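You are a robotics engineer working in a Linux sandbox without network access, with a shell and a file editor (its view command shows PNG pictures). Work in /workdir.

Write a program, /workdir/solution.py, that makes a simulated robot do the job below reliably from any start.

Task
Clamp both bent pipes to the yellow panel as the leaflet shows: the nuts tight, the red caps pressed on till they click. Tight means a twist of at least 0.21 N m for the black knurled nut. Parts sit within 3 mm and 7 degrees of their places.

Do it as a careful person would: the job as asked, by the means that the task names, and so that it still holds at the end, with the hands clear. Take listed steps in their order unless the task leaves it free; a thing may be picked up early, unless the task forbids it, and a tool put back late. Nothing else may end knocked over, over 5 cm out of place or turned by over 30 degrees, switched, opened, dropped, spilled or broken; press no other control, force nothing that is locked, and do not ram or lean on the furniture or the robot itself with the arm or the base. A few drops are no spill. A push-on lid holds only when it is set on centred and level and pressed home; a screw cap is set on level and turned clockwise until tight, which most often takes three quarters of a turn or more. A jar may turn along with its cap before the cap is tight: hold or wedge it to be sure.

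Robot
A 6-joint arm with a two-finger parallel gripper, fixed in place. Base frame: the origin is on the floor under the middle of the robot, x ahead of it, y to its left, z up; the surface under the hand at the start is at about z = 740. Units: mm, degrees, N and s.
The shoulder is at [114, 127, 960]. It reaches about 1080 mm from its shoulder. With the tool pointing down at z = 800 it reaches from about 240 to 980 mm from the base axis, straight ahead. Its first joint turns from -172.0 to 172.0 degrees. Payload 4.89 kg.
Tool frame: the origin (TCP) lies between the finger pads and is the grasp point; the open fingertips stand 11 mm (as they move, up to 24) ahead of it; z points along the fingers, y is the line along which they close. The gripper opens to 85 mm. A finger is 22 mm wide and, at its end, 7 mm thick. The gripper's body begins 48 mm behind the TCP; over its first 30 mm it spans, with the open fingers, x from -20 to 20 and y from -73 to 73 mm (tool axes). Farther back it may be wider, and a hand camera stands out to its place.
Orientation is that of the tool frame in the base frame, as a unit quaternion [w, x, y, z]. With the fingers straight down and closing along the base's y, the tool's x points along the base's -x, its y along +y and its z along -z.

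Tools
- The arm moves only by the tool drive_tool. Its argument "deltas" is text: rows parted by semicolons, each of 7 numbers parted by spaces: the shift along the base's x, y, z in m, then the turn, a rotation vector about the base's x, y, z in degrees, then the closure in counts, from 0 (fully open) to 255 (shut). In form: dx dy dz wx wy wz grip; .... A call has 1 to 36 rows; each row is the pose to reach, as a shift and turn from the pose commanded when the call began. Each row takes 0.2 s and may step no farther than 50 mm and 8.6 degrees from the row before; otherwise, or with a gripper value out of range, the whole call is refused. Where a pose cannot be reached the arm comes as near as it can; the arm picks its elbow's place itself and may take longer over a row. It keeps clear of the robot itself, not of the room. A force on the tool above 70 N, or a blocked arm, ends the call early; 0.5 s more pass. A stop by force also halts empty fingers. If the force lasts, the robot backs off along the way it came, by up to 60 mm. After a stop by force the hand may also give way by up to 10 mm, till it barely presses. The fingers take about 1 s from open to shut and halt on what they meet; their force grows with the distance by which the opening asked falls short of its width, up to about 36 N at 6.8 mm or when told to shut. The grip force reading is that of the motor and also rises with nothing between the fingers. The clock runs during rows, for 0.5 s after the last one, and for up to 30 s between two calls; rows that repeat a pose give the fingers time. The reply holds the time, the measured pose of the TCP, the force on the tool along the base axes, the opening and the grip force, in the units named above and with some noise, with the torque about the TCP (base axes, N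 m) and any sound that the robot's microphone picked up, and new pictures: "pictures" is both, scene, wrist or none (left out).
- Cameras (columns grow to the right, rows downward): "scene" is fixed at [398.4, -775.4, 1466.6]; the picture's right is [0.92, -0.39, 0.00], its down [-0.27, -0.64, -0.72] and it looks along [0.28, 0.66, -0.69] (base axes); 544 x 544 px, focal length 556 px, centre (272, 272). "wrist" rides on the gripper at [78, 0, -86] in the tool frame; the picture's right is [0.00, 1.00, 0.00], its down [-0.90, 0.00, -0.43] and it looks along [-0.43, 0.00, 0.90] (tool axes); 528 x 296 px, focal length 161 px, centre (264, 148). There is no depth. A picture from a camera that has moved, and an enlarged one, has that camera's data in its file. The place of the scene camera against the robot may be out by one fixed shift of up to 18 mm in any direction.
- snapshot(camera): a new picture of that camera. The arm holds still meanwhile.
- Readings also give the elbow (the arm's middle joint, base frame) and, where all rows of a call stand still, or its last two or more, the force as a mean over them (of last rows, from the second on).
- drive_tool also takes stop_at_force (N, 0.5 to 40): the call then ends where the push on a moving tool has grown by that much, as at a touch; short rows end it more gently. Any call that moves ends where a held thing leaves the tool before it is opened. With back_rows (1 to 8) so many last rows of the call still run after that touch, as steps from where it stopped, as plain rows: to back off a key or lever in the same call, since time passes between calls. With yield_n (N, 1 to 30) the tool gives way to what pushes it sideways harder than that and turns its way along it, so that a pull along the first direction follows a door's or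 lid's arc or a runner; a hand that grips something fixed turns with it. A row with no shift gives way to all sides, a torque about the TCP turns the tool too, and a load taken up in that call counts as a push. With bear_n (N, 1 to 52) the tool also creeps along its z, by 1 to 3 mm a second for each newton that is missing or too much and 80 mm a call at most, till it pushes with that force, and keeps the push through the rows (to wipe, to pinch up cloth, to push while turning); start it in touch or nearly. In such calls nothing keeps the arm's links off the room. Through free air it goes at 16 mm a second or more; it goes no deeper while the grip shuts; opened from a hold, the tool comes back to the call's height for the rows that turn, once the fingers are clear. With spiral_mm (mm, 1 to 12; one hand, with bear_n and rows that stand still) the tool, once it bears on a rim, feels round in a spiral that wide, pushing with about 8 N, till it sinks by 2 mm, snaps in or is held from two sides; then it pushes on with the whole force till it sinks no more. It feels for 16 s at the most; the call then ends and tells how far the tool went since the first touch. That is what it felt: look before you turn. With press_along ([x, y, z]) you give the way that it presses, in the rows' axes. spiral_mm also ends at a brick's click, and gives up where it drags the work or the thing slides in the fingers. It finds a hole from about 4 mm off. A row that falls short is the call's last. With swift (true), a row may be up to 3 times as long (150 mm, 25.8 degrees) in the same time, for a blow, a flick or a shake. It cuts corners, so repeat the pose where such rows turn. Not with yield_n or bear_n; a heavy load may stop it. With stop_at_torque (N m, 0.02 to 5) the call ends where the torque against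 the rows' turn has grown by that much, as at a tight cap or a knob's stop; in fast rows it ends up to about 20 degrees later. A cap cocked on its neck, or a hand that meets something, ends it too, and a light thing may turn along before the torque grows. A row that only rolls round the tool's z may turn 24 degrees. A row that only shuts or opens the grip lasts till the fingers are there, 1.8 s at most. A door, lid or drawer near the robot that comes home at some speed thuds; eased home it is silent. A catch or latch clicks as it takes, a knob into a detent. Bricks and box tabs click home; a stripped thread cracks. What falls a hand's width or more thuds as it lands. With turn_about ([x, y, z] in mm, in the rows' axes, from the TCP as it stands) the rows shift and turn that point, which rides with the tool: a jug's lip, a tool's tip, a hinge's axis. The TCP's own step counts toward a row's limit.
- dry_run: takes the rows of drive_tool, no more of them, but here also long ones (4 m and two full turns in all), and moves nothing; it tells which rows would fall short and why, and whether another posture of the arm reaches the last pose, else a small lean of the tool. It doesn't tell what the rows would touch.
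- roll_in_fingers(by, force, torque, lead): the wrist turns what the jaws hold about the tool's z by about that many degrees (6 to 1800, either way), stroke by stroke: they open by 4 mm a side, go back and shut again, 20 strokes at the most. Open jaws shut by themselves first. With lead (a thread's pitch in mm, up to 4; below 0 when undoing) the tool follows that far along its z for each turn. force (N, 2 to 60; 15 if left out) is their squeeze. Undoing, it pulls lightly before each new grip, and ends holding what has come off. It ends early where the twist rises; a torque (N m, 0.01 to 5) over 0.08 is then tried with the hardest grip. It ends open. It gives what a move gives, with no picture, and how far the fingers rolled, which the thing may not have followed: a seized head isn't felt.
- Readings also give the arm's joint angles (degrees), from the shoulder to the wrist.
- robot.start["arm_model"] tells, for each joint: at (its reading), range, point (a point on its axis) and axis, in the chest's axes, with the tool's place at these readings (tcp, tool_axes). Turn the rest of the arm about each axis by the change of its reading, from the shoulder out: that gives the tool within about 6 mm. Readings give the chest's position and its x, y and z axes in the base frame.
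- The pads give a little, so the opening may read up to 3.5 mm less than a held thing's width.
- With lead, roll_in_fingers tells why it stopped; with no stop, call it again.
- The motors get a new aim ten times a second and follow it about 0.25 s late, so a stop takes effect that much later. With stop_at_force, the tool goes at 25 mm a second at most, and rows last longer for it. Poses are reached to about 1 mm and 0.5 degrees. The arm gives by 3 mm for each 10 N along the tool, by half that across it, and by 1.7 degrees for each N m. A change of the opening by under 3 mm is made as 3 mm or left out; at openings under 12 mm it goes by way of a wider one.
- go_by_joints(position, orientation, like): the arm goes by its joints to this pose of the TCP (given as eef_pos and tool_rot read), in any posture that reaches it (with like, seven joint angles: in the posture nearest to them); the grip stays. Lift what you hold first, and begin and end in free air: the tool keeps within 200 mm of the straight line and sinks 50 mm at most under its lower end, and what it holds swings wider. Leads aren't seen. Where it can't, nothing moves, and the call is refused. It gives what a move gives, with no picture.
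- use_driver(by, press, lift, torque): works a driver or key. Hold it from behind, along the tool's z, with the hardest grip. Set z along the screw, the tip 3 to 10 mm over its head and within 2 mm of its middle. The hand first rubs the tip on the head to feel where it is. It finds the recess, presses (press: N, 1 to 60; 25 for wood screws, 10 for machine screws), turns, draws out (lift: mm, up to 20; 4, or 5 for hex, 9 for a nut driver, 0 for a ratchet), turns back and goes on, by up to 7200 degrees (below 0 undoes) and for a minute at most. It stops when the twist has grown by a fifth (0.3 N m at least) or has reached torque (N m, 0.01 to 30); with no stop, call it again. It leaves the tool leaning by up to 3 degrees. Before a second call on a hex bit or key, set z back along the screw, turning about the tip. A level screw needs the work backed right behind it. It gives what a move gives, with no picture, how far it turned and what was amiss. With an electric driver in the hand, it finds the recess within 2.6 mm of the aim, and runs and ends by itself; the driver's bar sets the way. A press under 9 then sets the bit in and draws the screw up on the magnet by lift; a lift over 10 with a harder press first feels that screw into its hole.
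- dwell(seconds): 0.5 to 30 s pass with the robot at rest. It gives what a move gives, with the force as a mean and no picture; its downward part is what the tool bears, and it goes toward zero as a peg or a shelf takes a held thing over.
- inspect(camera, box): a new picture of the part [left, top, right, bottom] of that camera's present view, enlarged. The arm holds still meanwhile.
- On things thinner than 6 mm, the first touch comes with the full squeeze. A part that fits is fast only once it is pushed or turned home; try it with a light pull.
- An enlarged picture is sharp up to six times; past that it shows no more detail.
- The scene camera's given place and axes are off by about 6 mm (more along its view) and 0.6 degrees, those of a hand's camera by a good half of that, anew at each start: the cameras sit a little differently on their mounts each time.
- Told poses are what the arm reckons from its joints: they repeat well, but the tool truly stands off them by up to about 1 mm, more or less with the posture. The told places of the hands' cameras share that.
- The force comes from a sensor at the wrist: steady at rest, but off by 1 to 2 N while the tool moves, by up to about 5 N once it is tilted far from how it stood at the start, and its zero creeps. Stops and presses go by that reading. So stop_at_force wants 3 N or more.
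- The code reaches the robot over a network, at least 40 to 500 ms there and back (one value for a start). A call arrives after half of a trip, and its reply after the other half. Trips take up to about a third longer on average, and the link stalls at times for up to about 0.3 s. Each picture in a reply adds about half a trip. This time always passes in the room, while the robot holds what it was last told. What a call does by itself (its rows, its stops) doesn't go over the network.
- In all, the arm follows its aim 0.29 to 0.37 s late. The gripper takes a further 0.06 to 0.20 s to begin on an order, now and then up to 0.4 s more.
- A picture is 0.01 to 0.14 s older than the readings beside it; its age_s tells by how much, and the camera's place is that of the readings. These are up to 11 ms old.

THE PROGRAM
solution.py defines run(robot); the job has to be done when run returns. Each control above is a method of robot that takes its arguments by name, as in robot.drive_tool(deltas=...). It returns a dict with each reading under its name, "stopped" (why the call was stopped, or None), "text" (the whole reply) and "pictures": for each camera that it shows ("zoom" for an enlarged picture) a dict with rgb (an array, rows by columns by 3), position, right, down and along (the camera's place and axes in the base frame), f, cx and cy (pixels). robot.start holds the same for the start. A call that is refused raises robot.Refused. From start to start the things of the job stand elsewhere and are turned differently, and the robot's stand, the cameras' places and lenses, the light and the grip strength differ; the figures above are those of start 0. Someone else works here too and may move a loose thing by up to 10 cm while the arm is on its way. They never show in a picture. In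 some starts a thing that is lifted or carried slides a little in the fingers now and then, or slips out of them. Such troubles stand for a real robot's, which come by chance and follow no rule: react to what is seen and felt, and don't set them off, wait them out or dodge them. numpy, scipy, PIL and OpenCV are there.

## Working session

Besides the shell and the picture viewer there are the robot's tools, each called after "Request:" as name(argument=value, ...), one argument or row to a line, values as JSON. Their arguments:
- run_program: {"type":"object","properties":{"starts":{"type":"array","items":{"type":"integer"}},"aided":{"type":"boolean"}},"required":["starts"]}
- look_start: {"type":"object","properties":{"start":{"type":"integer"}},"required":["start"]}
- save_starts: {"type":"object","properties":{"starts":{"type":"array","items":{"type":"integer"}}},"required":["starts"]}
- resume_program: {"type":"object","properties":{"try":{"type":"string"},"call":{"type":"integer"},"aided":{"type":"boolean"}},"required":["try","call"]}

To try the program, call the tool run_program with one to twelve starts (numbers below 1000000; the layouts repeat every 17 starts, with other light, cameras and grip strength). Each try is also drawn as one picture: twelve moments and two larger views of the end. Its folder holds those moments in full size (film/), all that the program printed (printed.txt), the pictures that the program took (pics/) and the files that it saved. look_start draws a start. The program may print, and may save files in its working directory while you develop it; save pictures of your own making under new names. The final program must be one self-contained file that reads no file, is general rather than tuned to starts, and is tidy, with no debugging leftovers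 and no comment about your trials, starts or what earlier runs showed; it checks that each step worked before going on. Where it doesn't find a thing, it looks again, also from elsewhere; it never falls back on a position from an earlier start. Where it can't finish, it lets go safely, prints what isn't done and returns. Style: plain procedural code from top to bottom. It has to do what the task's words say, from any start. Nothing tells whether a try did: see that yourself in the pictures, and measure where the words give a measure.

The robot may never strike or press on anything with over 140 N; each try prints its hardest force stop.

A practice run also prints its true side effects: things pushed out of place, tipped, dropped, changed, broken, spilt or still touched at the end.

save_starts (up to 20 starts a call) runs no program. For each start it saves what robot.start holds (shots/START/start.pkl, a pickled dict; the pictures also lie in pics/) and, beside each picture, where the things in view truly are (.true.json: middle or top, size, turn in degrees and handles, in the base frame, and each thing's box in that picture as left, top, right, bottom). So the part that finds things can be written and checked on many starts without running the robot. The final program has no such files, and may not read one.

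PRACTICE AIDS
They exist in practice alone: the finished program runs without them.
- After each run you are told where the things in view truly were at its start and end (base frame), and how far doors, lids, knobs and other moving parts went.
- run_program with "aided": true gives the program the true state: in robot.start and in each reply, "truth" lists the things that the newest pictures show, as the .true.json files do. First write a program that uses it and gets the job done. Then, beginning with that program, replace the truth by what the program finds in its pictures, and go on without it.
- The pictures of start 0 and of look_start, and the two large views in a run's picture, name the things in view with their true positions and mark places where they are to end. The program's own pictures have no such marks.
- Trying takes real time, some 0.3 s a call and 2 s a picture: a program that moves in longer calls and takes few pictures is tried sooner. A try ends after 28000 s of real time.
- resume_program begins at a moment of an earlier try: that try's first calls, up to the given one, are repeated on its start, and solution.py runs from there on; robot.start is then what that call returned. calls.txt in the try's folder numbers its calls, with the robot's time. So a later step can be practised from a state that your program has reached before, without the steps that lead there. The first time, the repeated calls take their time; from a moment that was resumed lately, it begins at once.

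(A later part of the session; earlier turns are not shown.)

```bash
cd /workdir && cat src/b_panel.py
```

```text
# ---------------------------------------------------------------- the panel and the cameras

def panel_outline(eye):
    return rectangle(*PANEL_SIZE[:2], 0.0, 40)


def spot_panel(picture, height):
    """The rough pose of the panel: a warm rectangle of its size. None if there is none."""
    red, _, blue = picture.image.transpose(2, 0, 1)
    warmth = (red - blue) / (red + blue + 10)
    best, least = None, 0.25
    for threshold in np.arange(-0.06, 0.3, 0.04):
        mask = ((warmth > threshold) & (red > 70)).astype(np.uint8)
        mask = cv2.morphologyEx(mask, cv2.MORPH_OPEN, np.ones((5, 5)))
        for contour in cv2.findContours(mask, cv2.RETR_LIST, cv2.CHAIN_APPROX_NONE)[0]:
            if len(contour) < 100:
                continue
            rim = unproject(picture, contour[:, 0] + 0.5, height)[:, :2].astype(np.float32)
            (x, y), (length, width), yaw = cv2.minAreaRect(rim)
            if length > width:
                length, width, yaw = width, length, yaw + 90
            misfit = (abs(length / PANEL_SIZE[0] - 1) + abs(width / PANEL_SIZE[1] - 1)
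                      + 0.5 - 0.5 * cv2.contourArea(rim) / (length * width + 1))
            if misfit < least:
                best, least = frame(x, y, height, wrapped(yaw, 180)), misfit
    return best


def viewpoint(x, y, z, yaw=0.0):
    """The tool pose that puts the hand camera at this place, or as near as the arm reaches."""
    return pulled_in(frame(x, y, z, yaw) @ POINTING_DOWN @ frame(*-CAMERA_IN_TOOL))


def find_panel():
    """The panel's pose from above, before the hand camera is calibrated."""
    start = cell.start
    height = NOMINAL_TABLE + PANEL_SIZE[2]
    guesses = [spot_panel(as_picture(start["pictures"][camera], camera), height) for camera in ("scene", "wrist")]
    spots = [guess[:2, 3] for guess in guesses if guess is not None] + [(760, y) for y in (-100, 150, -350)]
    for x, y in spots:
        move(viewpoint(x - 20, y, height + 330))
        picture = snapshot()
        guess = spot_panel(picture, height)
        if guess is not None:
            pose, support = fit([picture], panel_outline, guess, (20, 20, 30, 2, 2, 10), (14, 10, 6, 4, 3))
            if support > 0.6:
                return frame(*pose[:3, 3], yaw_of(pose)), picture
    raise Failed("the yellow panel is not in sight")


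def sight_panel():
    """The panel's pose as it shows from above, always from the same side."""
    rise()
    set_opening(FULL_OPENING)
    guess = cell.panel
    for _ in range(3):
        travel(viewpoint(*carried(guess, (-40, 0, 270))))
        picture = close_up(carried(guess, rectangle(PANEL_SIZE[0] + 30, PANEL_SIZE[1] + 30, 0, 2)[:, :3]))
        pose, support = fit([picture], panel_outline, guess, (10, 10, 0, 0, 0, 3), (16, 10, 6, 4, 3, 2))
        note("panel", (inverse(cell.panel) @ pose)[:2, 3], yaw_of(pose) - yaw_of(cell.panel), support)  # DEV
        if support > 0.7 and apart(pose, guess) < 8:
            return pose
        guess = pose if support > 0.7 else spot_panel(snapshot(), guess[2, 3])
        guess = cell.panel if guess is None else guess
    raise Failed("the yellow panel is no longer in sight")


def follow_panel():
    """The panel lies loose on the table: see how far it has shifted, with all that is on it."""
    sighting = sight_panel()
    shift = sighting @ inverse(cell.sighting)
    for thing in cell.fitted + [thing for thing in cell.loose if over_panel(thing.pose[:3, 3]) and not stands_free(thing)]:
        thing.pose = shift @ thing.pose
    cell.panel, cell.sighting = shift @ cell.panel, sighting


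def panel_from_all_sides():
    """The panel's pose from pictures all round it, which also show how the hand camera sits; and the pictures."""
    for _ in range(3):
        cell.mounts["wrist"] = np.eye(4)
        panel, picture = find_panel()
        pictures = [picture]
        for *eye, yaw in PANEL_VIEWS:
            move(viewpoint(*carried(panel, eye), yaw_of(panel) + yaw))
            pictures.append(snapshot())
        panel, support = fit(pictures, panel_outline, panel, (20, 20, 20, 0, 0, 5), (25, 18, 12, 8, 5, 3, 2), MOUNT_PLAY)
        note("all sides", support)  # DEV
        if support > 0.6:
            return panel, pictures
    raise Failed("the pictures of the panel do not agree")


def calibrate():
    """Measure the panel by sight and by touch, and with it the table's height and the hand camera's seat."""
    panel, pictures = panel_from_all_sides()
    set_opening(20)
    contact = panel @ frame(-45, 0, tip_length(20)) @ POINTING_DOWN
    move(raised(contact, 22))
    if not feel(raised(contact, -20), 4):
        raise Failed("the panel is not where it is seen")
    touched = tool_pose()[2, 3] - tip_length(opening())
    upward = camera_pose(pictures[0])[2, :3] * (touched - panel[2, 3])
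    cell.mounts["wrist"] = cell.mounts["wrist"] @ frame(*upward)
    panel[2, 3] = touched
    cell.panel, _ = fit(pictures, panel_outline, panel, (2, 2, 0, 0, 0, 1), (4, 3, 2, 2), MOUNT_PLAY)
    cell.table = touched - PANEL_SIZE[2]
    cell.sighting = sight_panel()
    if apart(cell.sighting, cell.panel) > 2:
        cell.panel = cell.sighting


def begin(robot):
    cell.robot = robot
    cell.start = cell.reading = robot.start
    cell.table = NOMINAL_TABLE
    cell.panel = frame(*robot.start["eef_pos"][:2], NOMINAL_TABLE)
    cell.loose, cell.fitted = [], []
    cell.closure = cell.snaps = cell.tare = 0
    cell.in_hand = None
    cell.lost_at = cell.panel[:3, 3]
    cell.chance = np.random.default_rng(0)
    cell.mounts = {"wrist": np.eye(4), "scene": np.eye(4)}
    cell.first_view = as_picture(robot.start["pictures"]["wrist"], "wrist")
    cell.camera_in_tool = inverse(tool_pose()) @ cell.first_view.told
```

```bash
cd /workdir && cat src/c_find.py src/d_plan.py
```

```text
# ---------------------------------------------------------------- outlines of the things

def block_sides(size, eye):
    """The foot and the corners of those sides of a block that face the eye."""
    length, width, height = size
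    edges = [np.zeros((0, 6))]
    for outward, half in [((length / 2, 0, 0), (0, width / 2, 0)), ((0, width / 2, 0), (length / 2, 0, 0))]:
        for middle in (np.array(outward), -np.array(outward)):
            if (eye - middle) @ middle > 0.15 * np.linalg.norm(eye) * np.linalg.norm(middle):
                edges.append(line(middle - half, middle + half, 8))
                edges += [line(foot, foot + (0, 0, height), 3, 0.25) for foot in (middle - half, middle + half)]
    return np.vstack(edges)


def round_sides(radius, foot, shoulder, eye):
    """The near half of a cylinder's foot, and its two flanks."""
    facing = eye[:2] / (np.linalg.norm(eye[:2]) + 1e-9)
    if np.linalg.norm(eye[:2]) < 0.2 * eye[2]:
        return np.zeros((0, 6))
    rim = ring(radius, foot)
    flank = radius * np.array([-facing[1], facing[0]])
    return np.vstack([rim[rim[:, :2] @ facing > 0.3 * radius]]
                     + [line((*side, foot), (*side, shoulder), 4, 0.15) for side in (flank, -flank)])


def groove_edges():
    _, width, height = HALF_SIZE
    return np.vstack([line((x, -width / 2, height), (x, width / 2, height), 6)
                      for side in (-1, 1) for x in side * (GROOVE_OFFSET + np.array([-TUBE_RADIUS, TUBE_RADIUS]))])


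def lower_outline(eye):
    length, width, height = HALF_SIZE
    top = rectangle(length, width, height, 12)
    on_land = np.abs(np.abs(top[:, 0]) - GROOVE_OFFSET) > TUBE_RADIUS + 1
    return np.vstack([top[on_land], groove_edges(), ring(4.35, height, 16), block_sides(HALF_SIZE, eye)])


def upper_outline(eye):
    sides = block_sides(HALF_SIZE, eye)
    on_land = (np.abs(np.abs(sides[:, 0]) - GROOVE_OFFSET) > TUBE_RADIUS + 1)
    return np.vstack([rectangle(*HALF_SIZE, 12), ring(4.35, HALF_SIZE[2], 16), sides[on_land]])


def plate_outline(eye):
    return np.vstack([rectangle(*PLATE_SIZE, 12), ring(4.5, PLATE_SIZE[2], 24)])


def nut_outline(eye):
    return np.vstack([ring(14.8, 14.5, 32), ring(4.7, NUT_SIZE[2], 24), round_sides(15.0, 6.5, 14.0, eye)])


def cap_outline(eye):
    top, shoulder = ring(8.75, CAP_SIZE[2]), ring(CAP_SIZE[0] / 2, 15.0)
    far = top[:, :2] @ eye[:2] < -2.6 * np.linalg.norm(eye[:2])
    return np.vstack([top[~far], shoulder[far], round_sides(CAP_SIZE[0] / 2, -0.3, 15.0, eye)])


def pipe_ends(kind):
    """The middles of a pipe's two mouths, in its own frame."""
    pipe = PIPES[kind]
    return np.array([(-pipe.length, side * pipe.half_width, END_HEIGHT) for side in (1, -1)])


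def pipe_runs(kind):
    """The level part of a pipe's axis as three outlines: one leg, the bow, the other leg."""
    pipe = PIPES[kind]
    corner = ring(pipe.corner, 0.0, 48, -pipe.corner, pipe.half_width - pipe.corner)[1:12]
    leg = np.vstack([corner[5:], line((-pipe.corner, pipe.half_width, 0), (END_BEND - pipe.length, pipe.half_width, 0), 12)])
    bow = np.vstack([corner[:5], line((0, 0, 0), (0, pipe.half_width - pipe.corner, 0), 5)])
    mirror = np.array([1, -1, 1, 1, -1, 1])
    return [leg, np.vstack([bow, bow * mirror]), leg * mirror]


def pipe_axis(kind):
    """Points along the whole of a pipe's axis."""
    axis = pipe_runs(kind)
    for x, y, top in pipe_ends(kind):
        axis += [line((x + END_BEND, y, 0), (x, y, END_BEND), 5, 0), line((x, y, 12), (x, y, top - TUBE_RADIUS), 8, 0)]
    return np.vstack(axis)[:, :3]


def tube_outline(kind, eye):
    """The edges of the band that looks like steel; the tube's lower flanks mirror what lies below."""
    axis = np.vstack(pipe_runs(kind)) + (0, 0, BAND_RISE, 0, 0, 0)
    sideways = np.cross(axis[:, 3:], eye - axis[:, :3])
    sideways *= 0.84 * TUBE_RADIUS / np.linalg.norm(sideways, axis=1, keepdims=True)
    return np.vstack([np.hstack([axis[:, :3] + side * sideways, axis[:, 3:]]) for side in (1, -1)])


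def mouth_outline(eye):
    return np.vstack([ring(TUBE_RADIUS, 0.0), ring(5.85, 0.0)])


OUTLINES = {"lower": lower_outline, "upper": upper_outline, "plate": plate_outline,
            "nut": nut_outline, "cap": cap_outline}
FROM_ABOVE = np.array([0.0, 0.0, 1000.0])


def edge_strength(picture, edges, poses):
    """For each pose, how well edges of the picture lie along the outline (0 to 1)."""
    points = np.einsum("pij,ej->pei", poses[:, :3, :3], edges[:, :3]) + poses[:, None, :3, 3]
    pixels = project(picture, points)
    along = project(picture, points + 0.1 * np.einsum("pij,ej->pei", poses[:, :3, :3], edges[:, 3:])) - pixels
    along *= max(1.5, picture.f / 250) / (np.linalg.norm(along, axis=2, keepdims=True) + 1e-9)
    step = lambda way: np.linalg.norm(np.log((sample(picture.image, pixels + way) + 10)
                                             / (sample(picture.image, pixels - way) + 10)), axis=2)
    contrast = np.maximum(step(along[..., ::-1] * [1, -1]) - step(along), 0)
    return (contrast / (contrast + 0.2)).mean(1)


def grid_of(*ranges):
    return np.stack(np.meshgrid(*ranges, indexing="ij"), axis=-1).reshape(-1, len(ranges)).astype(float)


def search(picture, kind, guess, shift, turns):
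    """The best of the level poses round a guess, and how clear the part's top is there."""
    shifts = np.arange(-shift, shift + 0.1, 1.5)
    poses = guess @ nudges(grid_of(shifts, shifts, [0], [0], [0], [0] if kind in ROUND else turns))
    strength = edge_strength(picture, OUTLINES[kind](FROM_ABOVE), poses)
    return poses[strength.argmax()], strength.max()


def fit_standing(picture, kind, pose):
    return fit([picture], OUTLINES[kind], pose, (3, 3, 0, 0, 0, 0 if kind in ROUND else 5), (2.5, 1.5, 1, 0.7))


# ---------------------------------------------------------------- finding things on the table

def table_points(step, height):
    """A grid over the table, in the base frame."""
    xs, ys = (np.arange(low, high, step) for low, high in TABLE_EXTENT)
    points = carried(cell.panel, grid_of(xs, ys, [0])).reshape(len(xs), len(ys), 3)
    points[..., 2] = height
    return points


def tints(colours):
    """Brightness, warmth (red against blue) and greenness, all as logarithms."""
    red, green, blue = np.moveaxis(np.log(colours + 8), -1, 0)
    return (red + green + blue) / 3, red - blue, green - (red + blue) / 2


def top_view(picture, points):
    """The picture's tints at a grid of points, and which of these it shows."""
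    pixels = project(picture, points)
    shown = np.all((pixels > 2) & (pixels < np.array(picture.image.shape[1::-1]) - 2), axis=-1)
    return (*tints(sample(picture.image, pixels)), shown)


def disc(radius):
    return cv2.getStructuringElement(cv2.MORPH_ELLIPSE, (2 * radius + 1,) * 2)


def peaks(values, least, radius):
    return (values > least) & (values >= cv2.dilate(values, disc(radius)))


def behind_leaflet(points):
    behind, beside, _ = np.moveaxis(carried(inverse(cell.leaflet), points), -1, 0)
    return (behind > 0) & (np.abs(beside) < LEAFLET_SIZE[0] / 2)


def over_panel(points):
    own = np.abs(carried(inverse(cell.panel), points))
    return (own[..., 0] < PANEL_SIZE[0] / 2) & (own[..., 1] < PANEL_SIZE[1] / 2)


def part_spots(picture):
    """Places that may hold a part: dark holes, and red patches."""
    points = table_points(1.0, cell.table + 14)
    brightness, warmth, greenness, shown = top_view(picture, points)
    brightness = cv2.GaussianBlur(brightness, (0, 0), 1.0)
    darkest_round = cv2.erode(brightness, disc(8) - np.pad(disc(6), 2))
    holes = peaks(darkest_round - brightness, 0.08, 8)
    redness = cv2.GaussianBlur(np.clip(-greenness, 0, 0.15) * (warmth > 0.15), (0, 0), 5)
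    shown &= ~over_panel(points) & ~behind_leaflet(points)
    return points[holes & shown], points[peaks(redness, 0.04, 9) & shown]


def distinct(things):
    """Of the sightings at one place, the clearest."""
    kept = []
    for thing in sorted(things, key=lambda thing: -thing.clarity):
        if all(apart(thing.pose, other.pose) > 18 for other in kept):
            kept.append(thing)
    return kept


def parts_in(picture):
    """The small parts that stand on the table in this picture."""
    found = []
    for spots, has_hole in zip(part_spots(picture), (True, False)):
        for spot in spots:
            guess = frame(spot[0], spot[1], cell.table)
            face = sample(picture.image, project(picture, carried(guess, ring(7.0, 14.0)[None, :, :3])))
            greenness = np.median(tints(face)[2])
            for kind in ["cap"] if not has_hole else ["upper"] if greenness > 0.1 else ["plate", "nut"]:
                pose, clarity = search(picture, kind, guess, 4.5, np.arange(0, 180, 5))
                if clarity < 0.45:
                    continue
                pose, _ = fit_standing(picture, kind, pose)
                grooves = edge_strength(picture, groove_edges(), pose[None])[0]
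                kind = "lower" if kind == "upper" and grooves > 0.3 else kind
                clarity = edge_strength(picture, OUTLINES[kind](FROM_ABOVE), pose[None])[0]
                whole = in_view(picture, carried(pose, OUTLINES[kind](FROM_ABOVE)[:, :3])).all()
                if clarity > 0.5 and whole:
                    found.append(SimpleNamespace(kind=kind, pose=pose, clarity=clarity))
    return distinct(found)


def best_match(values, shapes, turns, step):
    """Where on the table's grid all shapes (arrays of points) lie on high values; gives pose and score."""
    margin = int(260 / step)
    padded = np.pad(values, margin)
    rows, columns = values.shape
    best, top = None, -np.inf
    for turn in turns:
        means = []
        for shape in shapes:
            cells = np.round(carried(frame(yaw=turn), shape)[:, :2] / step).astype(int) + margin
            means.append(sum(padded[i:i + rows, j:j + columns] for i, j in cells) / len(cells))
        score = 0.7 * np.min(means, axis=0) + 0.3 * np.mean(means, axis=0)
        if score.max() > top:
            i, j = np.unravel_index(score.argmax(), score.shape)
            best, top = frame(TABLE_EXTENT[0][0] + step * i, TABLE_EXTENT[1][0] + step * j, 0, turn), score.max()
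    return cell.panel @ best, top


def warmth_picture(picture):
    """The picture by hue alone: bare steel stands out from the table, without its glints."""
    return SimpleNamespace(**{**vars(picture), "image": np.dstack([150 * tints(picture.image)[1]] * 3)})


def fit_tube(pictures, kind, pose, spread, reaches):
    return fit([warmth_picture(picture) for picture in pictures], lambda eye: tube_outline(kind, eye), pose, spread, reaches)


def pipes_in(pictures, kinds):
    """The pipes of these kinds that lie on the table in the pictures."""
    points = table_points(3.0, cell.table + TUBE_RADIUS + 2)
    narrow = np.zeros(points.shape[:2], np.float32)
    for picture in pictures:
        _, warmth, greenness, shown = top_view(picture, points)
        ground = cv2.morphologyEx(warmth, cv2.MORPH_OPEN, disc(4))
        steel = shown & (np.abs(greenness) < 0.12) & (ground < -0.03)
        narrow = np.maximum(narrow, steel * np.clip((warmth - ground) / (0.03 - 0.5 * ground), 0, 1))
    found = []
    for kind in kinds:
        shapes = [run[:, :3] for run in pipe_runs(kind)]
        pose, clarity = best_match(cv2.GaussianBlur(narrow, (0, 0), 1), shapes, range(0, 360, 3), 3.0)
        if clarity > 0.7:
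            pose[2, 3] = cell.table + TUBE_RADIUS
            pose, _ = fit_tube(pictures, kind, pose, (5, 5, 0, 0, 0, 3), (6, 4, 3, 2))
            found.append(SimpleNamespace(kind=kind, pose=pose, clarity=clarity))
    return found


def leaflet_in(pictures):
    """The pose of the leaflet's foot: a long white edge behind the panel, with bare table before it."""
    points = table_points(3.0, cell.table)
    pale, seen = np.zeros((2, *points.shape[:2]), np.float32)
    for picture in pictures:
        _, warmth, _, shown = top_view(picture, points)
        if shown.any():
            pale += shown * (warmth > 0.5 * np.percentile(warmth[shown], 30))
            seen += shown
    board = cv2.morphologyEx(pale / np.maximum(seen, 1), cv2.MORPH_OPEN, disc(4))
    board[:int((PANEL_SIZE[0] / 2 + 6 - TABLE_EXTENT[0][0]) / 3)] = 0
    foot = board - np.roll(board, 4, axis=0)
    half = LEAFLET_SIZE[0] / 2
    pose, _ = best_match(foot, [line((6, -half, 0), (6, half, 0), 60, 0)[:, :3]], range(-30, 31), 3.0)
    pose[2, 3] = cell.table
    return pose


def look_down_on(x, y, back):
    """A picture of the table round this place, taken from about so far before it."""
    target = np.array([x, y, cell.table])
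    eye = target + (-back, 0, 340)
    while True:
        lean = Rotation.align_vectors([target - eye], [(0.14, 0, -1)])[0].as_rotvec(degrees=True)
        pose = nudges([*eye, *lean]) @ POINTING_DOWN @ frame(*-CAMERA_IN_TOOL)
        if arm_posture(pose).spare > 20:
            break
        eye[:2] *= 0.98
    move(pose)
    return as_picture(cell.robot.inspect(camera="wrist", box=ABOVE_FINGERS)["pictures"]["zoom"], "wrist")


def table_warmth(pictures):
    views = [top_view(picture, table_points(10.0, cell.table)) for picture in pictures]
    return np.median(np.concatenate([warmth[shown] for _, warmth, _, shown in views]))


def survey(offset=0.0):
    """Look the whole table over; gives the pictures, and the things that seem to stand on it."""
    rise()
    set_opening(FULL_OPENING)
    travel(straightened(tool_pose()))
    places = [(-112, 0, 48), (-112, 400, 48), (122, 400, 132), (122, 0, 132), (122, -400, 132), (-112, -400, 48)]
    pictures = [look_down_on(*carried(cell.panel, (x + offset, y + offset, 0))[:2], back) for x, y, back in places]
    cell.leaflet = leaflet_in(pictures)
    cell.table_warmth = table_warmth(pictures)
    pipes = [kind for kind in PIPES if all(thing.kind != kind for thing in cell.fitted)]
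    return pictures, distinct([part for picture in pictures for part in parts_in(picture)]) + pipes_in(pictures, pipes)


# ---------------------------------------------------------------- room for the hand

def balls(points, radius):
    return np.c_[points, np.full(len(points), radius)]


def block(length, width, heights, step=6.0):
    spread = lambda size: np.linspace(-size / 2, size / 2, int(size / step) + 2)
    return grid_of(spread(length), spread(width), heights)


def solid(kind):
    """Balls (x, y, z, radius) that cover a thing, in its own frame."""
    if kind in ROUND:
        diameter, _, height = SIZES[kind]
        foot = [(NUT_BOSS[0], 0), (diameter / 2, NUT_BOSS[1])] if kind == "nut" else [(diameter / 2, 0), (diameter / 2, height / 2)]
        rings = foot + [(diameter / 2, height), (diameter / 4, height), (diameter / 4, 0)]
        return balls(np.vstack([ring(radius, z) for radius, z in rings])[:, :3], 0.0)
    if kind in SIZES:
        length, width, height = SIZES[kind]
        return balls(block(length, width, (0, height)), 0.0)
    mouths = np.vstack([ring(TUBE_RADIUS, top, 12, x, y) for x, y, top in pipe_ends(kind)])
    return np.vstack([balls(pipe_axis(kind), TUBE_RADIUS), balls(mouths[:, :3], 0.0)])


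def placed(pose, shape):
    return np.c_[carried(pose, shape[:, :3]), shape[:, 3]]


def leaflet_balls():
    board = cell.leaflet @ frame(pitch=-LEAFLET_SLOPE) @ frame(LEAFLET_SIZE[1] / 2)
    return placed(board, balls(block(*LEAFLET_SIZE[::-1], [0], 10.0), 6.0))


def fixtures():
    """The leaflet, and the channels and studs on the panel, as balls in the base frame."""
    stud = np.vstack([balls(block(*CHANNEL_SIZE[:2], CHANNEL_SIZE[2:]), 0.0), balls(grid_of([0], [0], np.arange(STUD_TOP - 4, 0, -6)), 4.0)])
    return np.vstack([leaflet_balls()] + [placed(cell.panel @ frame(x, y, 0, turn), stud) for x, y, turn in STUDS])


def obstacles(without=None):
    """Everything that stands on the table, as balls in the base frame."""
    return np.vstack([fixtures(), placed(cell.panel, balls(block(*PANEL_SIZE[:2], [0]), 0.0))]
                     + [placed(thing.pose, solid(thing.kind)) for thing in cell.loose + cell.fitted if thing is not without])


def hand_heights(tools, width):
    """For each tool pose, how low each of the hand's boxes reaches."""
    boxes, up = hand_boxes(width), tools[..., None, 2, :3]
    return tools[..., None, 2, 3] + np.minimum(boxes[:, 0] * up, boxes[:, 1] * up).sum(-1)


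def clearance(tool, width, around):
    """The least gap between the hand and these balls; zero if hand or wrist touch the table, or the wrist a ball."""
    boxes, housings = hand_boxes(width), arm_posture(tool).housings
    lowest = min(hand_heights(tool, width).min() - 0.5, housings[:, 2].min() - WRIST_RADIUS)
    if lowest < cell.table or cdist(housings, around[:, :3]).min() < WRIST_RADIUS:
        return 0.0
    near = around[np.linalg.norm(around[:, :3] - tool[:3, 3], axis=1) < 260]
    points = carried(inverse(tool), near[:, :3])[:, None]
    outside = np.maximum(boxes[:, 0] - points, points - boxes[:, 1])
    gaps = np.linalg.norm(np.maximum(outside, 0), axis=2) + np.minimum(outside.max(2), 0)
    return float(np.min(gaps - near[:, 3:], initial=100.0))


# ---------------------------------------------------------------- choosing a grip

def pinches(kind):
    """Where the fingers may take a thing: x, y, the height of the pads' middle and of the tips,
    the turn of the hand, the width held, and a cost."""
    if kind in PIPES:
        return [(x, y, 45.0, PIPE_TIPS[kind], np.sign(y) * (45 + skew) + flip, 2 * TUBE_RADIUS, abs(skew) / 3 + flip_cost)
                for x, y, _ in pipe_ends(kind) for skew in (0, -12, 12) for flip, flip_cost in ((180, 0), (0, 3))]
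    length, width, height = SIZES[kind]
    across, along = TIP_HEIGHTS[kind]
    if kind in ROUND:
        return [(0, 0, 0.6 * height, across, turn, width, 0) for turn in range(0, 360, 15)]
    return [(0, 0, 0.7 * height, tips, turn + flip, span, cost) for flip in (0, 180)
            for tips, turn, span, cost in ((across, 0, width, 0), (along, 90, length, 30 if kind == "plate" else 1))]


def grips(kind, lean):
    """The grips with the hand leaning this much about the line along which it closes."""
    found = []
    for x, y, middle, tips, turn, width, cost in pinches(kind):
        depth = (middle - tips - 11 * abs(np.sin(np.radians(lean)))) / np.cos(np.radians(lean))
        pose = frame(x, y, middle, turn, lean) @ frame(z=tip_length(width) - depth) @ POINTING_DOWN
        found.append(SimpleNamespace(pose=pose, width=width, cost=cost))
    return found


def tool_cost(tool, width, around):
    """How awkward the hand stands at this pose; infinite where it cannot stand or rise from there."""
    if not (within_reach(tool) and within_reach(hovering(tool))):
        return np.inf
    gap = clearance(tool, width, around)
    return np.inf if gap < 0.5 else 40 / gap + abs(arm_posture(tool).roll) / 45


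def hovering(tool, height=HOVER_HEIGHT):
    """This tool pose, at the height at which it passes over everything."""
    return raised(tool, cell.table + height - tool[2, 3])


def alike(kind, pose):
    """The poses in which a thing looks the same."""
    turns = [0] if kind in PIPES else range(0, 360, 15 if kind in ROUND else 180)
    return [pose @ frame(yaw=turn) for turn in turns]


def plans_for(thing, target, lean, shift=(0, 0, 0)):
    """Ways to take a thing, shifted by so much, and bring it to the target, each with its cost."""
    around = obstacles(without=thing)
    options = [(grip.cost + tool_cost(frame(*shift) @ thing.pose @ grip.pose, grip.width + FINGER_PLAY, around), grip)
               for way in {lean, -lean} for grip in grips(thing.kind, way)]
    options = sorted((option for option in options if np.isfinite(option[0])), key=lambda option: option[0])
    plans = [SimpleNamespace(thing=thing, grip=grip, goal=goal,
                             cost=cost + tool_cost(goal @ grip.pose, grip.width + RELEASE_PLAY, around))
             for cost, grip in options[:3 if thing.kind in ROUND else None] for goal in alike(thing.kind, target)]
    return [plan for plan in plans if np.isfinite(plan.cost)]


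def best_plan(things, target):
    """The handiest plan for any of these things, with the least lean; None if there is none."""
    for lean in LEANS:
        plans = [plan for thing in things for plan in plans_for(thing, target, lean)]
        if plans:
            return min(plans, key=lambda plan: plan.cost)
    return None


def slides_freely(thing, shift, around):
    """Whether a thing can slide so far without running into another or near the table's edge."""
    shape = placed(thing.pose, solid(thing.kind))[:, :3]
    end = carried(inverse(cell.panel), shape + shift)
    nearest = cKDTree(around[:, :2])
    gaps = [nearest.query((shape + share * shift)[:, :2])[0].min() for share in np.linspace(0, 1, 15)]
    return (min(gaps) > min(gaps[0] - 2, 18) and end[:, 0].min() > TABLE_EXTENT[0][0] + 15
            and np.abs(end[:, 1]).max() < TABLE_EXTENT[1][1] - 35)


def plan_drag(thing, target):
    """How to draw a thing to where it can be taken: the pose of the shut fingers on it and the shift, or None."""
    around = obstacles(without=thing)
    if thing.kind in PIPES:
        spots = np.vstack(pipe_runs(thing.kind))[::8, :3] + (0, 0, TUBE_RADIUS)
    else:
        spots = [(0, 0, SIZES[thing.kind][2])]
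    touches = [frame(*spot, turn, lean) @ frame(-11 * np.sign(lean), 0, tip_length(0)) @ POINTING_DOWN
               for spot in carried(thing.pose, spots) for turn in range(0, 360, 30) for lean in range(-56, 57, 14)]
    costs = [tool_cost(pose, 0, around) + tilt_of(pose) / 6 for pose in touches]
    touches = [touches[i] for i in np.argsort(costs)[:10] if np.isfinite(costs[i])]
    homeward = np.degrees(np.arctan2(-thing.pose[1, 3], -thing.pose[0, 3]))
    for distance, turn in grid_of((60, 100, 30), (0, 30, -30, 60, -60, 90, -90, 130, -130, 180)):
        shift = frame(yaw=homeward + turn)[:3, 0] * distance
        if slides_freely(thing, shift, around) and any(plans_for(thing, target, lean, shift) for lean in LEANS[::2]):
            for pose in touches:
                if all(np.isfinite(tool_cost(frame(*share * shift) @ pose, 0, around)) for share in (0.3, 0.6, 1)):
                    return pose, shift
    return None


def seat(kind, index=0):
    """Where a thing belongs on the panel."""
    axis = CHANNEL_FLOOR + HALF_SIZE[2]
    if kind in PIPES:
        return cell.panel @ frame(STUDS[2][0] + (GROOVE_OFFSET if kind == "outer" else -GROOVE_OFFSET), 0, axis)
    if kind == "cap":
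        pipe = list(PIPES)[index // 2]
        return seat(pipe) @ frame(*pipe_ends(pipe)[index % 2] - (0, 0, CAP_DEPTH))
    top = axis + HALF_SIZE[2] + PLATE_SHEET
    heights = {"lower": CHANNEL_FLOOR, "upper": axis, "plate": top - PLATE_SIZE[2], "nut": top}
    x, y, turn = STUDS[index]
    return cell.panel @ frame(x, y, heights[kind], turn)
```

```bash
cd /workdir && cat src/e_hand.py
```

```text
# ---------------------------------------------------------------- taking and setting down

def travel(goal, sweep=0.0):
    """Pass over the things to the goal, keeping the hand and what sweeps round it off the leaflet."""
    first, last = straightened(tool_pose()), straightened(goal)
    limit = cell.panel[0, 3] + PANEL_SIZE[0] / 2 - sweep - 2 * max(tilt_of(first), tilt_of(last))
    detour = [frame(limit - end[0, 3]) @ end for end in (first, last)
              if end[0, 3] > limit + 5 and (sweep or apart(first, last) > 60)]
    for stop in (first, *detour, last, goal):
        if not arrived_at(stop):
            move(stop, 35.0)


def rise(height=HOVER_HEIGHT):
    """Go straight up until the hand passes over everything, and on to this height."""
    if tool_pose()[2, 3] < cell.table + HOVER_HEIGHT - 2:
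        move(hovering(tool_pose()), 25.0)
    if tool_pose()[2, 3] < cell.table + height - 2:
        move(pulled_in(hovering(tool_pose(), height)), 25.0)


def above_of(pose):
    """How far the tool stands above this pose."""
    return tool_pose()[2, 3] - pose[2, 3]


def around_it(kind, pose, margin):
    """The corners of a box round a small part."""
    reach = SIZES[kind][0] / 2 + margin
    return pose[:3, 3] + grid_of((-reach, reach), (-reach, reach), (0, SIZES[kind][2]))


def look_closely(thing, grip):
    """Measure a loose thing from above, and leave the hand over it; false if it is no longer there."""
    if thing.kind in PIPES and stands_free(thing):
        pose = measure_pipe(thing.kind, thing.pose)
        if pose is None:
            return False
        thing.pose = pose
    rise()
    set_opening(FULL_OPENING)
    travel(hovering(thing.pose @ grip.pose))
    if thing.kind in PIPES:
        end = carried(thing.pose, min(pipe_ends(thing.kind), key=lambda end: np.linalg.norm(end - grip.pose[:3, 3])))
        mouth = see_mouth(end)
        return mouth is not None and np.linalg.norm(mouth - end) < 4
    picture = close_up(around_it(thing.kind, thing.pose, 10))
    pose, _ = search(picture, thing.kind, thing.pose, 7.5, np.arange(-12, 13, 3))
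    pose, support = fit_standing(picture, thing.kind, pose)
    clarity = edge_strength(picture, visible_outline(picture, OUTLINES[thing.kind], pose), pose[None])[0]
    note("look", thing.kind, clarity, support, (inverse(thing.pose) @ pose)[:2, 3], picture=(picture, OUTLINES[thing.kind], pose))  # DEV
    thing.pose = pose
    return clarity > 0.45 and support > 0.58


def see_mouth(guess, height_spread=0.0):
    """The middle of the pipe's mouth that lies near this point, or None."""
    picture = close_up(guess + grid_of((-20, 20), (-20, 20), [0]))
    shifts = np.arange(-9, 9.1, 0.75)
    poses = frame(*guess) @ nudges(grid_of(shifts, shifts, [-height_spread, 0, height_spread], [0], [0], [0]))
    best = poses[edge_strength(picture, mouth_outline(FROM_ABOVE), poses).argmax()]
    pose, support = fit([picture], mouth_outline, best, (3, 3, height_spread, 0, 0, 0), (1, 0.6, 0.4, 0.3))
    note("mouth", support, pose[:3, 3] - guess, picture=(picture, mouth_outline, pose))  # DEV
    return pose[:3, 3] if support > 0.6 else None


def views_of(point, radius=16.0, offset=(0, 0)):
    """Tool poses from which the hand camera sees round this point past the fingers; those first
    that put it nearest to the place above the point, or so far off it."""
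    around, wanted = obstacles(), frame(*point[:2] + offset)
    options = []
    for yaw, back in grid_of(range(-150, 151, 30), (0, 50, 100)):
        tool = viewpoint(wanted[0, 3] - back, wanted[1, 3], cell.table + HOVER_HEIGHT - CAMERA_IN_TOOL[2], yaw)
        if (within_reach(tool) and in_view(view_from(tool), point + ring(radius, 0)[:, :3]).all()
                and clearance(tool, FULL_OPENING, around) > 12):
            options.append((apart(tool @ cell.camera_in_tool, wanted) + abs(yaw) / 5, tool))
    return [tool for _, tool in sorted(options, key=lambda option: option[0])]


def visit_mouth(guess, height_spread=0.0):
    """Go and look for a pipe's mouth from above, from a second place if need be."""
    rise()
    set_opening(FULL_OPENING)
    for tool in views_of(guess)[:2]:
        travel(tool)
        mouth = see_mouth(guess, height_spread)
        if mouth is not None:
            return mouth
    return None


def measure_pipe(kind, guess):
    """A lying pipe's pose from its two mouths; None if they are not there."""
    on_panel = guess[2, 3] > cell.panel[2, 3]
    mouths = [visit_mouth(end, 4.0 if on_panel else 0.0) for end in carried(guess, pipe_ends(kind))]
    if any(mouth is None for mouth in mouths):
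        return None
    across, middle = mouths[0] - mouths[1], np.mean(mouths, axis=0)
    if abs(np.linalg.norm(across) - 2 * PIPES[kind].half_width) > 3:
        return None
    return frame(*middle, np.degrees(np.arctan2(-across[0], across[1]))) @ frame(PIPES[kind].length, 0, -END_HEIGHT)


def holding(grip):
    return abs(opening() - grip.width) < 3.6


def carrying_height(kind):
    return HOVER_HEIGHT + (45 if kind in PIPES else 0)


def grasp(plan):
    """Grip the thing where it lies; false if that did not work."""
    thing, grip = plan.thing, plan.grip
    home = thing.pose @ grip.pose
    if come_down(home, grip.width + FINGER_PLAY) and above_of(home) > 1:
        note("blocked", above_of(home))  # DEV
        return False
    set_opening(grip.width - 5 if thing.kind == "cap" else 0)
    note("gripped", thing.kind, grip.width, "lean", tilt_of(home), opening(), cell.reading["grasp_force"], cell.reading["ft_force"], home[:3, 3])  # DEV
    if not holding(grip):
        set_opening(grip.width + FINGER_PLAY)
        return False
    forget(thing)
    cell.in_hand = plan
    grip.held = inverse(tool_pose()) @ thing.pose
    return True


def forget(thing):
    cell.loose = [other for other in cell.loose if other is not thing]


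def let_go():
    set_opening(cell.in_hand.grip.width + RELEASE_PLAY)
    cell.in_hand = None
    rise()


def carry(pose):
    """Carry the held thing over the others until it hangs above this pose; false if it is lost."""
    kind, grip = cell.in_hand.thing.kind, cell.in_hand.grip
    rise(carrying_height(kind))
    if holding(grip):
        travel(pulled_in(hovering(pose @ inverse(grip.held), carrying_height(kind))), 220.0 if kind in PIPES else 0.0)
    return holding(grip)


def set_down(pose):
    """Lower the held thing, which hangs above this pose, until it touches."""
    home = pose @ inverse(cell.in_hand.grip.held)
    move(hovering(home))
    move(raised(home, 25), 25.0)
    feel(raised(home, -8), 4)
    note("set down", above_of(home), cell.reading["ft_force"], opening())  # DEV


def put_back():
    """Set what the fingers hold down where it was taken from; false if they hold nothing."""
    plan = cell.in_hand
    held = plan is not None and holding(plan.grip)
    note("PUT BACK", held)  # DEV
    held = held and carry(plan.thing.pose)
    if held:
        set_down(plan.thing.pose)
        held = holding(plan.grip)
        cell.loose += [plan.thing] * held
    if plan:
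        let_go()
    rise()
    return held


def come_down(home, width):
    """Bring the fingers, opened this wide, down to a tool pose; true if they touch something before."""
    rise()
    set_opening(width)
    travel(hovering(home))
    move(raised(home, 45), 25.0)
    return feel(home, 4)


def draw_clear(things, target):
    """Draw one of the things, none of which can be gripped where it lies, out with the fingertips."""
    for thing in things:
        drag = plan_drag(thing, target)
        note("DRAG", thing.kind, thing.pose[:3, 3], drag and (tilt_of(drag[0]), drag[1]))  # DEV
        if drag and come_down(raised(drag[0], -6), 0):
            drive([[*(share * drag[1] - (0, 0, 2.5)), 0, 0, 0] for share in np.linspace(0, 1, 16)])
            note("dragged", cell.reading["ft_force"], cell.reading["stopped"], tool_pose()[:3, 3] - drag[0][:3, 3])  # DEV
            break
    rise()


def fetch(kind, target):
    """Get a thing of this kind into the fingers, held so that it can be brought to the target."""
    for offset in (0, 30, -30, 15, -15, 0):
        things = [thing for thing in cell.loose if thing.kind == kind and (kind in PIPES or stands_free(thing))]
        plan = best_plan(things, target)
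        if plan is None:
            draw_clear(things, target)
        elif look_closely(plan.thing, plan.grip) and grasp(plan):
            return plan
        else:
            cell.lost_at = plan.thing.pose[:3, 3]
            forget(plan.thing)
        note("FETCH FAILED", kind, len(things), plan is not None)  # DEV
        take_stock(offset)
    raise Failed(f"no {NAMES[kind]} can be picked up")


def moved_outline(pose, edges):
    return np.hstack([carried(pose, edges[:, :3]), edges[:, 3:] @ pose[:3, :3].T])


def measure_in_hand(kind, grip):
    """See how a small part sits in the fingers now; false if it cannot be made out there."""
    tool = tool_pose()
    picture = close_up(around_it(kind, tool @ grip.held, 12))
    pads = frame(z=tip_length(grip.width) - 5)
    part = inverse(pads) @ grip.held
    outline = lambda eye: moved_outline(part, OUTLINES[kind](carried(inverse(part), eye)))
    reaches = (2, 1.5, 1, 0.6, 0.4)
    found, support = fit([picture], outline, tool @ pads, (1.5, 0.5, 0.1, 0.2, 1, 0.2), reaches)
    change = inverse(tool @ pads) @ found  # DEV
    note("in hand", kind, support, change[:3, 3], turn_between(np.eye(4), change), opening(), picture=(picture, outline, found))  # DEV
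    if support < 0.6:
        slides = tool @ pads @ nudges(grid_of(np.arange(-10, 11), [0], np.arange(-4, 9), [0], np.arange(-20, 21, 4), [0]))
        best = slides[edge_strength(picture, visible_outline(picture, outline, tool @ pads), slides).argmax()]
        slid, slid_support = fit([picture], outline, best, (1.5, 0.5, 1.5, 0.2, 3, 0.2), reaches)
        change = inverse(tool @ pads) @ slid  # DEV
        note("SLID", kind, slid_support, change[:3, 3], turn_between(np.eye(4), change), picture=(picture, outline, slid))  # DEV
        if slid_support > support + 0.15:
            found, support = slid, slid_support
    grip.held = inverse(tool) @ found @ part
    return support > 0.3


def measure_pipe_in_hand(kind, grip):
    """See how far the pipe has turned in the fingers about its upright end."""
    tool = tool_pose()
    pipe = grip.held
    outline = lambda eye: moved_outline(pipe, tube_outline(kind, carried(inverse(pipe), eye)))
    picture = snapshot()
    found, support = fit([warmth_picture(picture)], outline, tool, (2, 0.5, 2, 3, 3, 3), (14, 10, 7, 5, 3, 2))
    turn = wrapped(yaw_of(found @ pipe) - yaw_of(tool @ pipe))
    note("in hand", kind, support, turn, (inverse(tool) @ found)[:3, 3], turn_between(tool, found), picture=(picture, outline, found))  # DEV
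    if support > 0.4:
        grip.held = nudges([0, 0, 0, *(turn * tool[2, :3])]) @ pipe


def bring(plan, gap):
    """Hold a small part this far above its goal, as the hand camera sees it; false if it is lost."""
    grip = plan.grip
    above = raised(plan.goal, gap)
    if not carry(above):
        return False
    move(raised(above, 4) @ inverse(grip.held), 20.0)
    if not (holding(grip) and measure_in_hand(plan.thing.kind, grip)):
        return False
    move(above @ inverse(grip.held))
    return True
```

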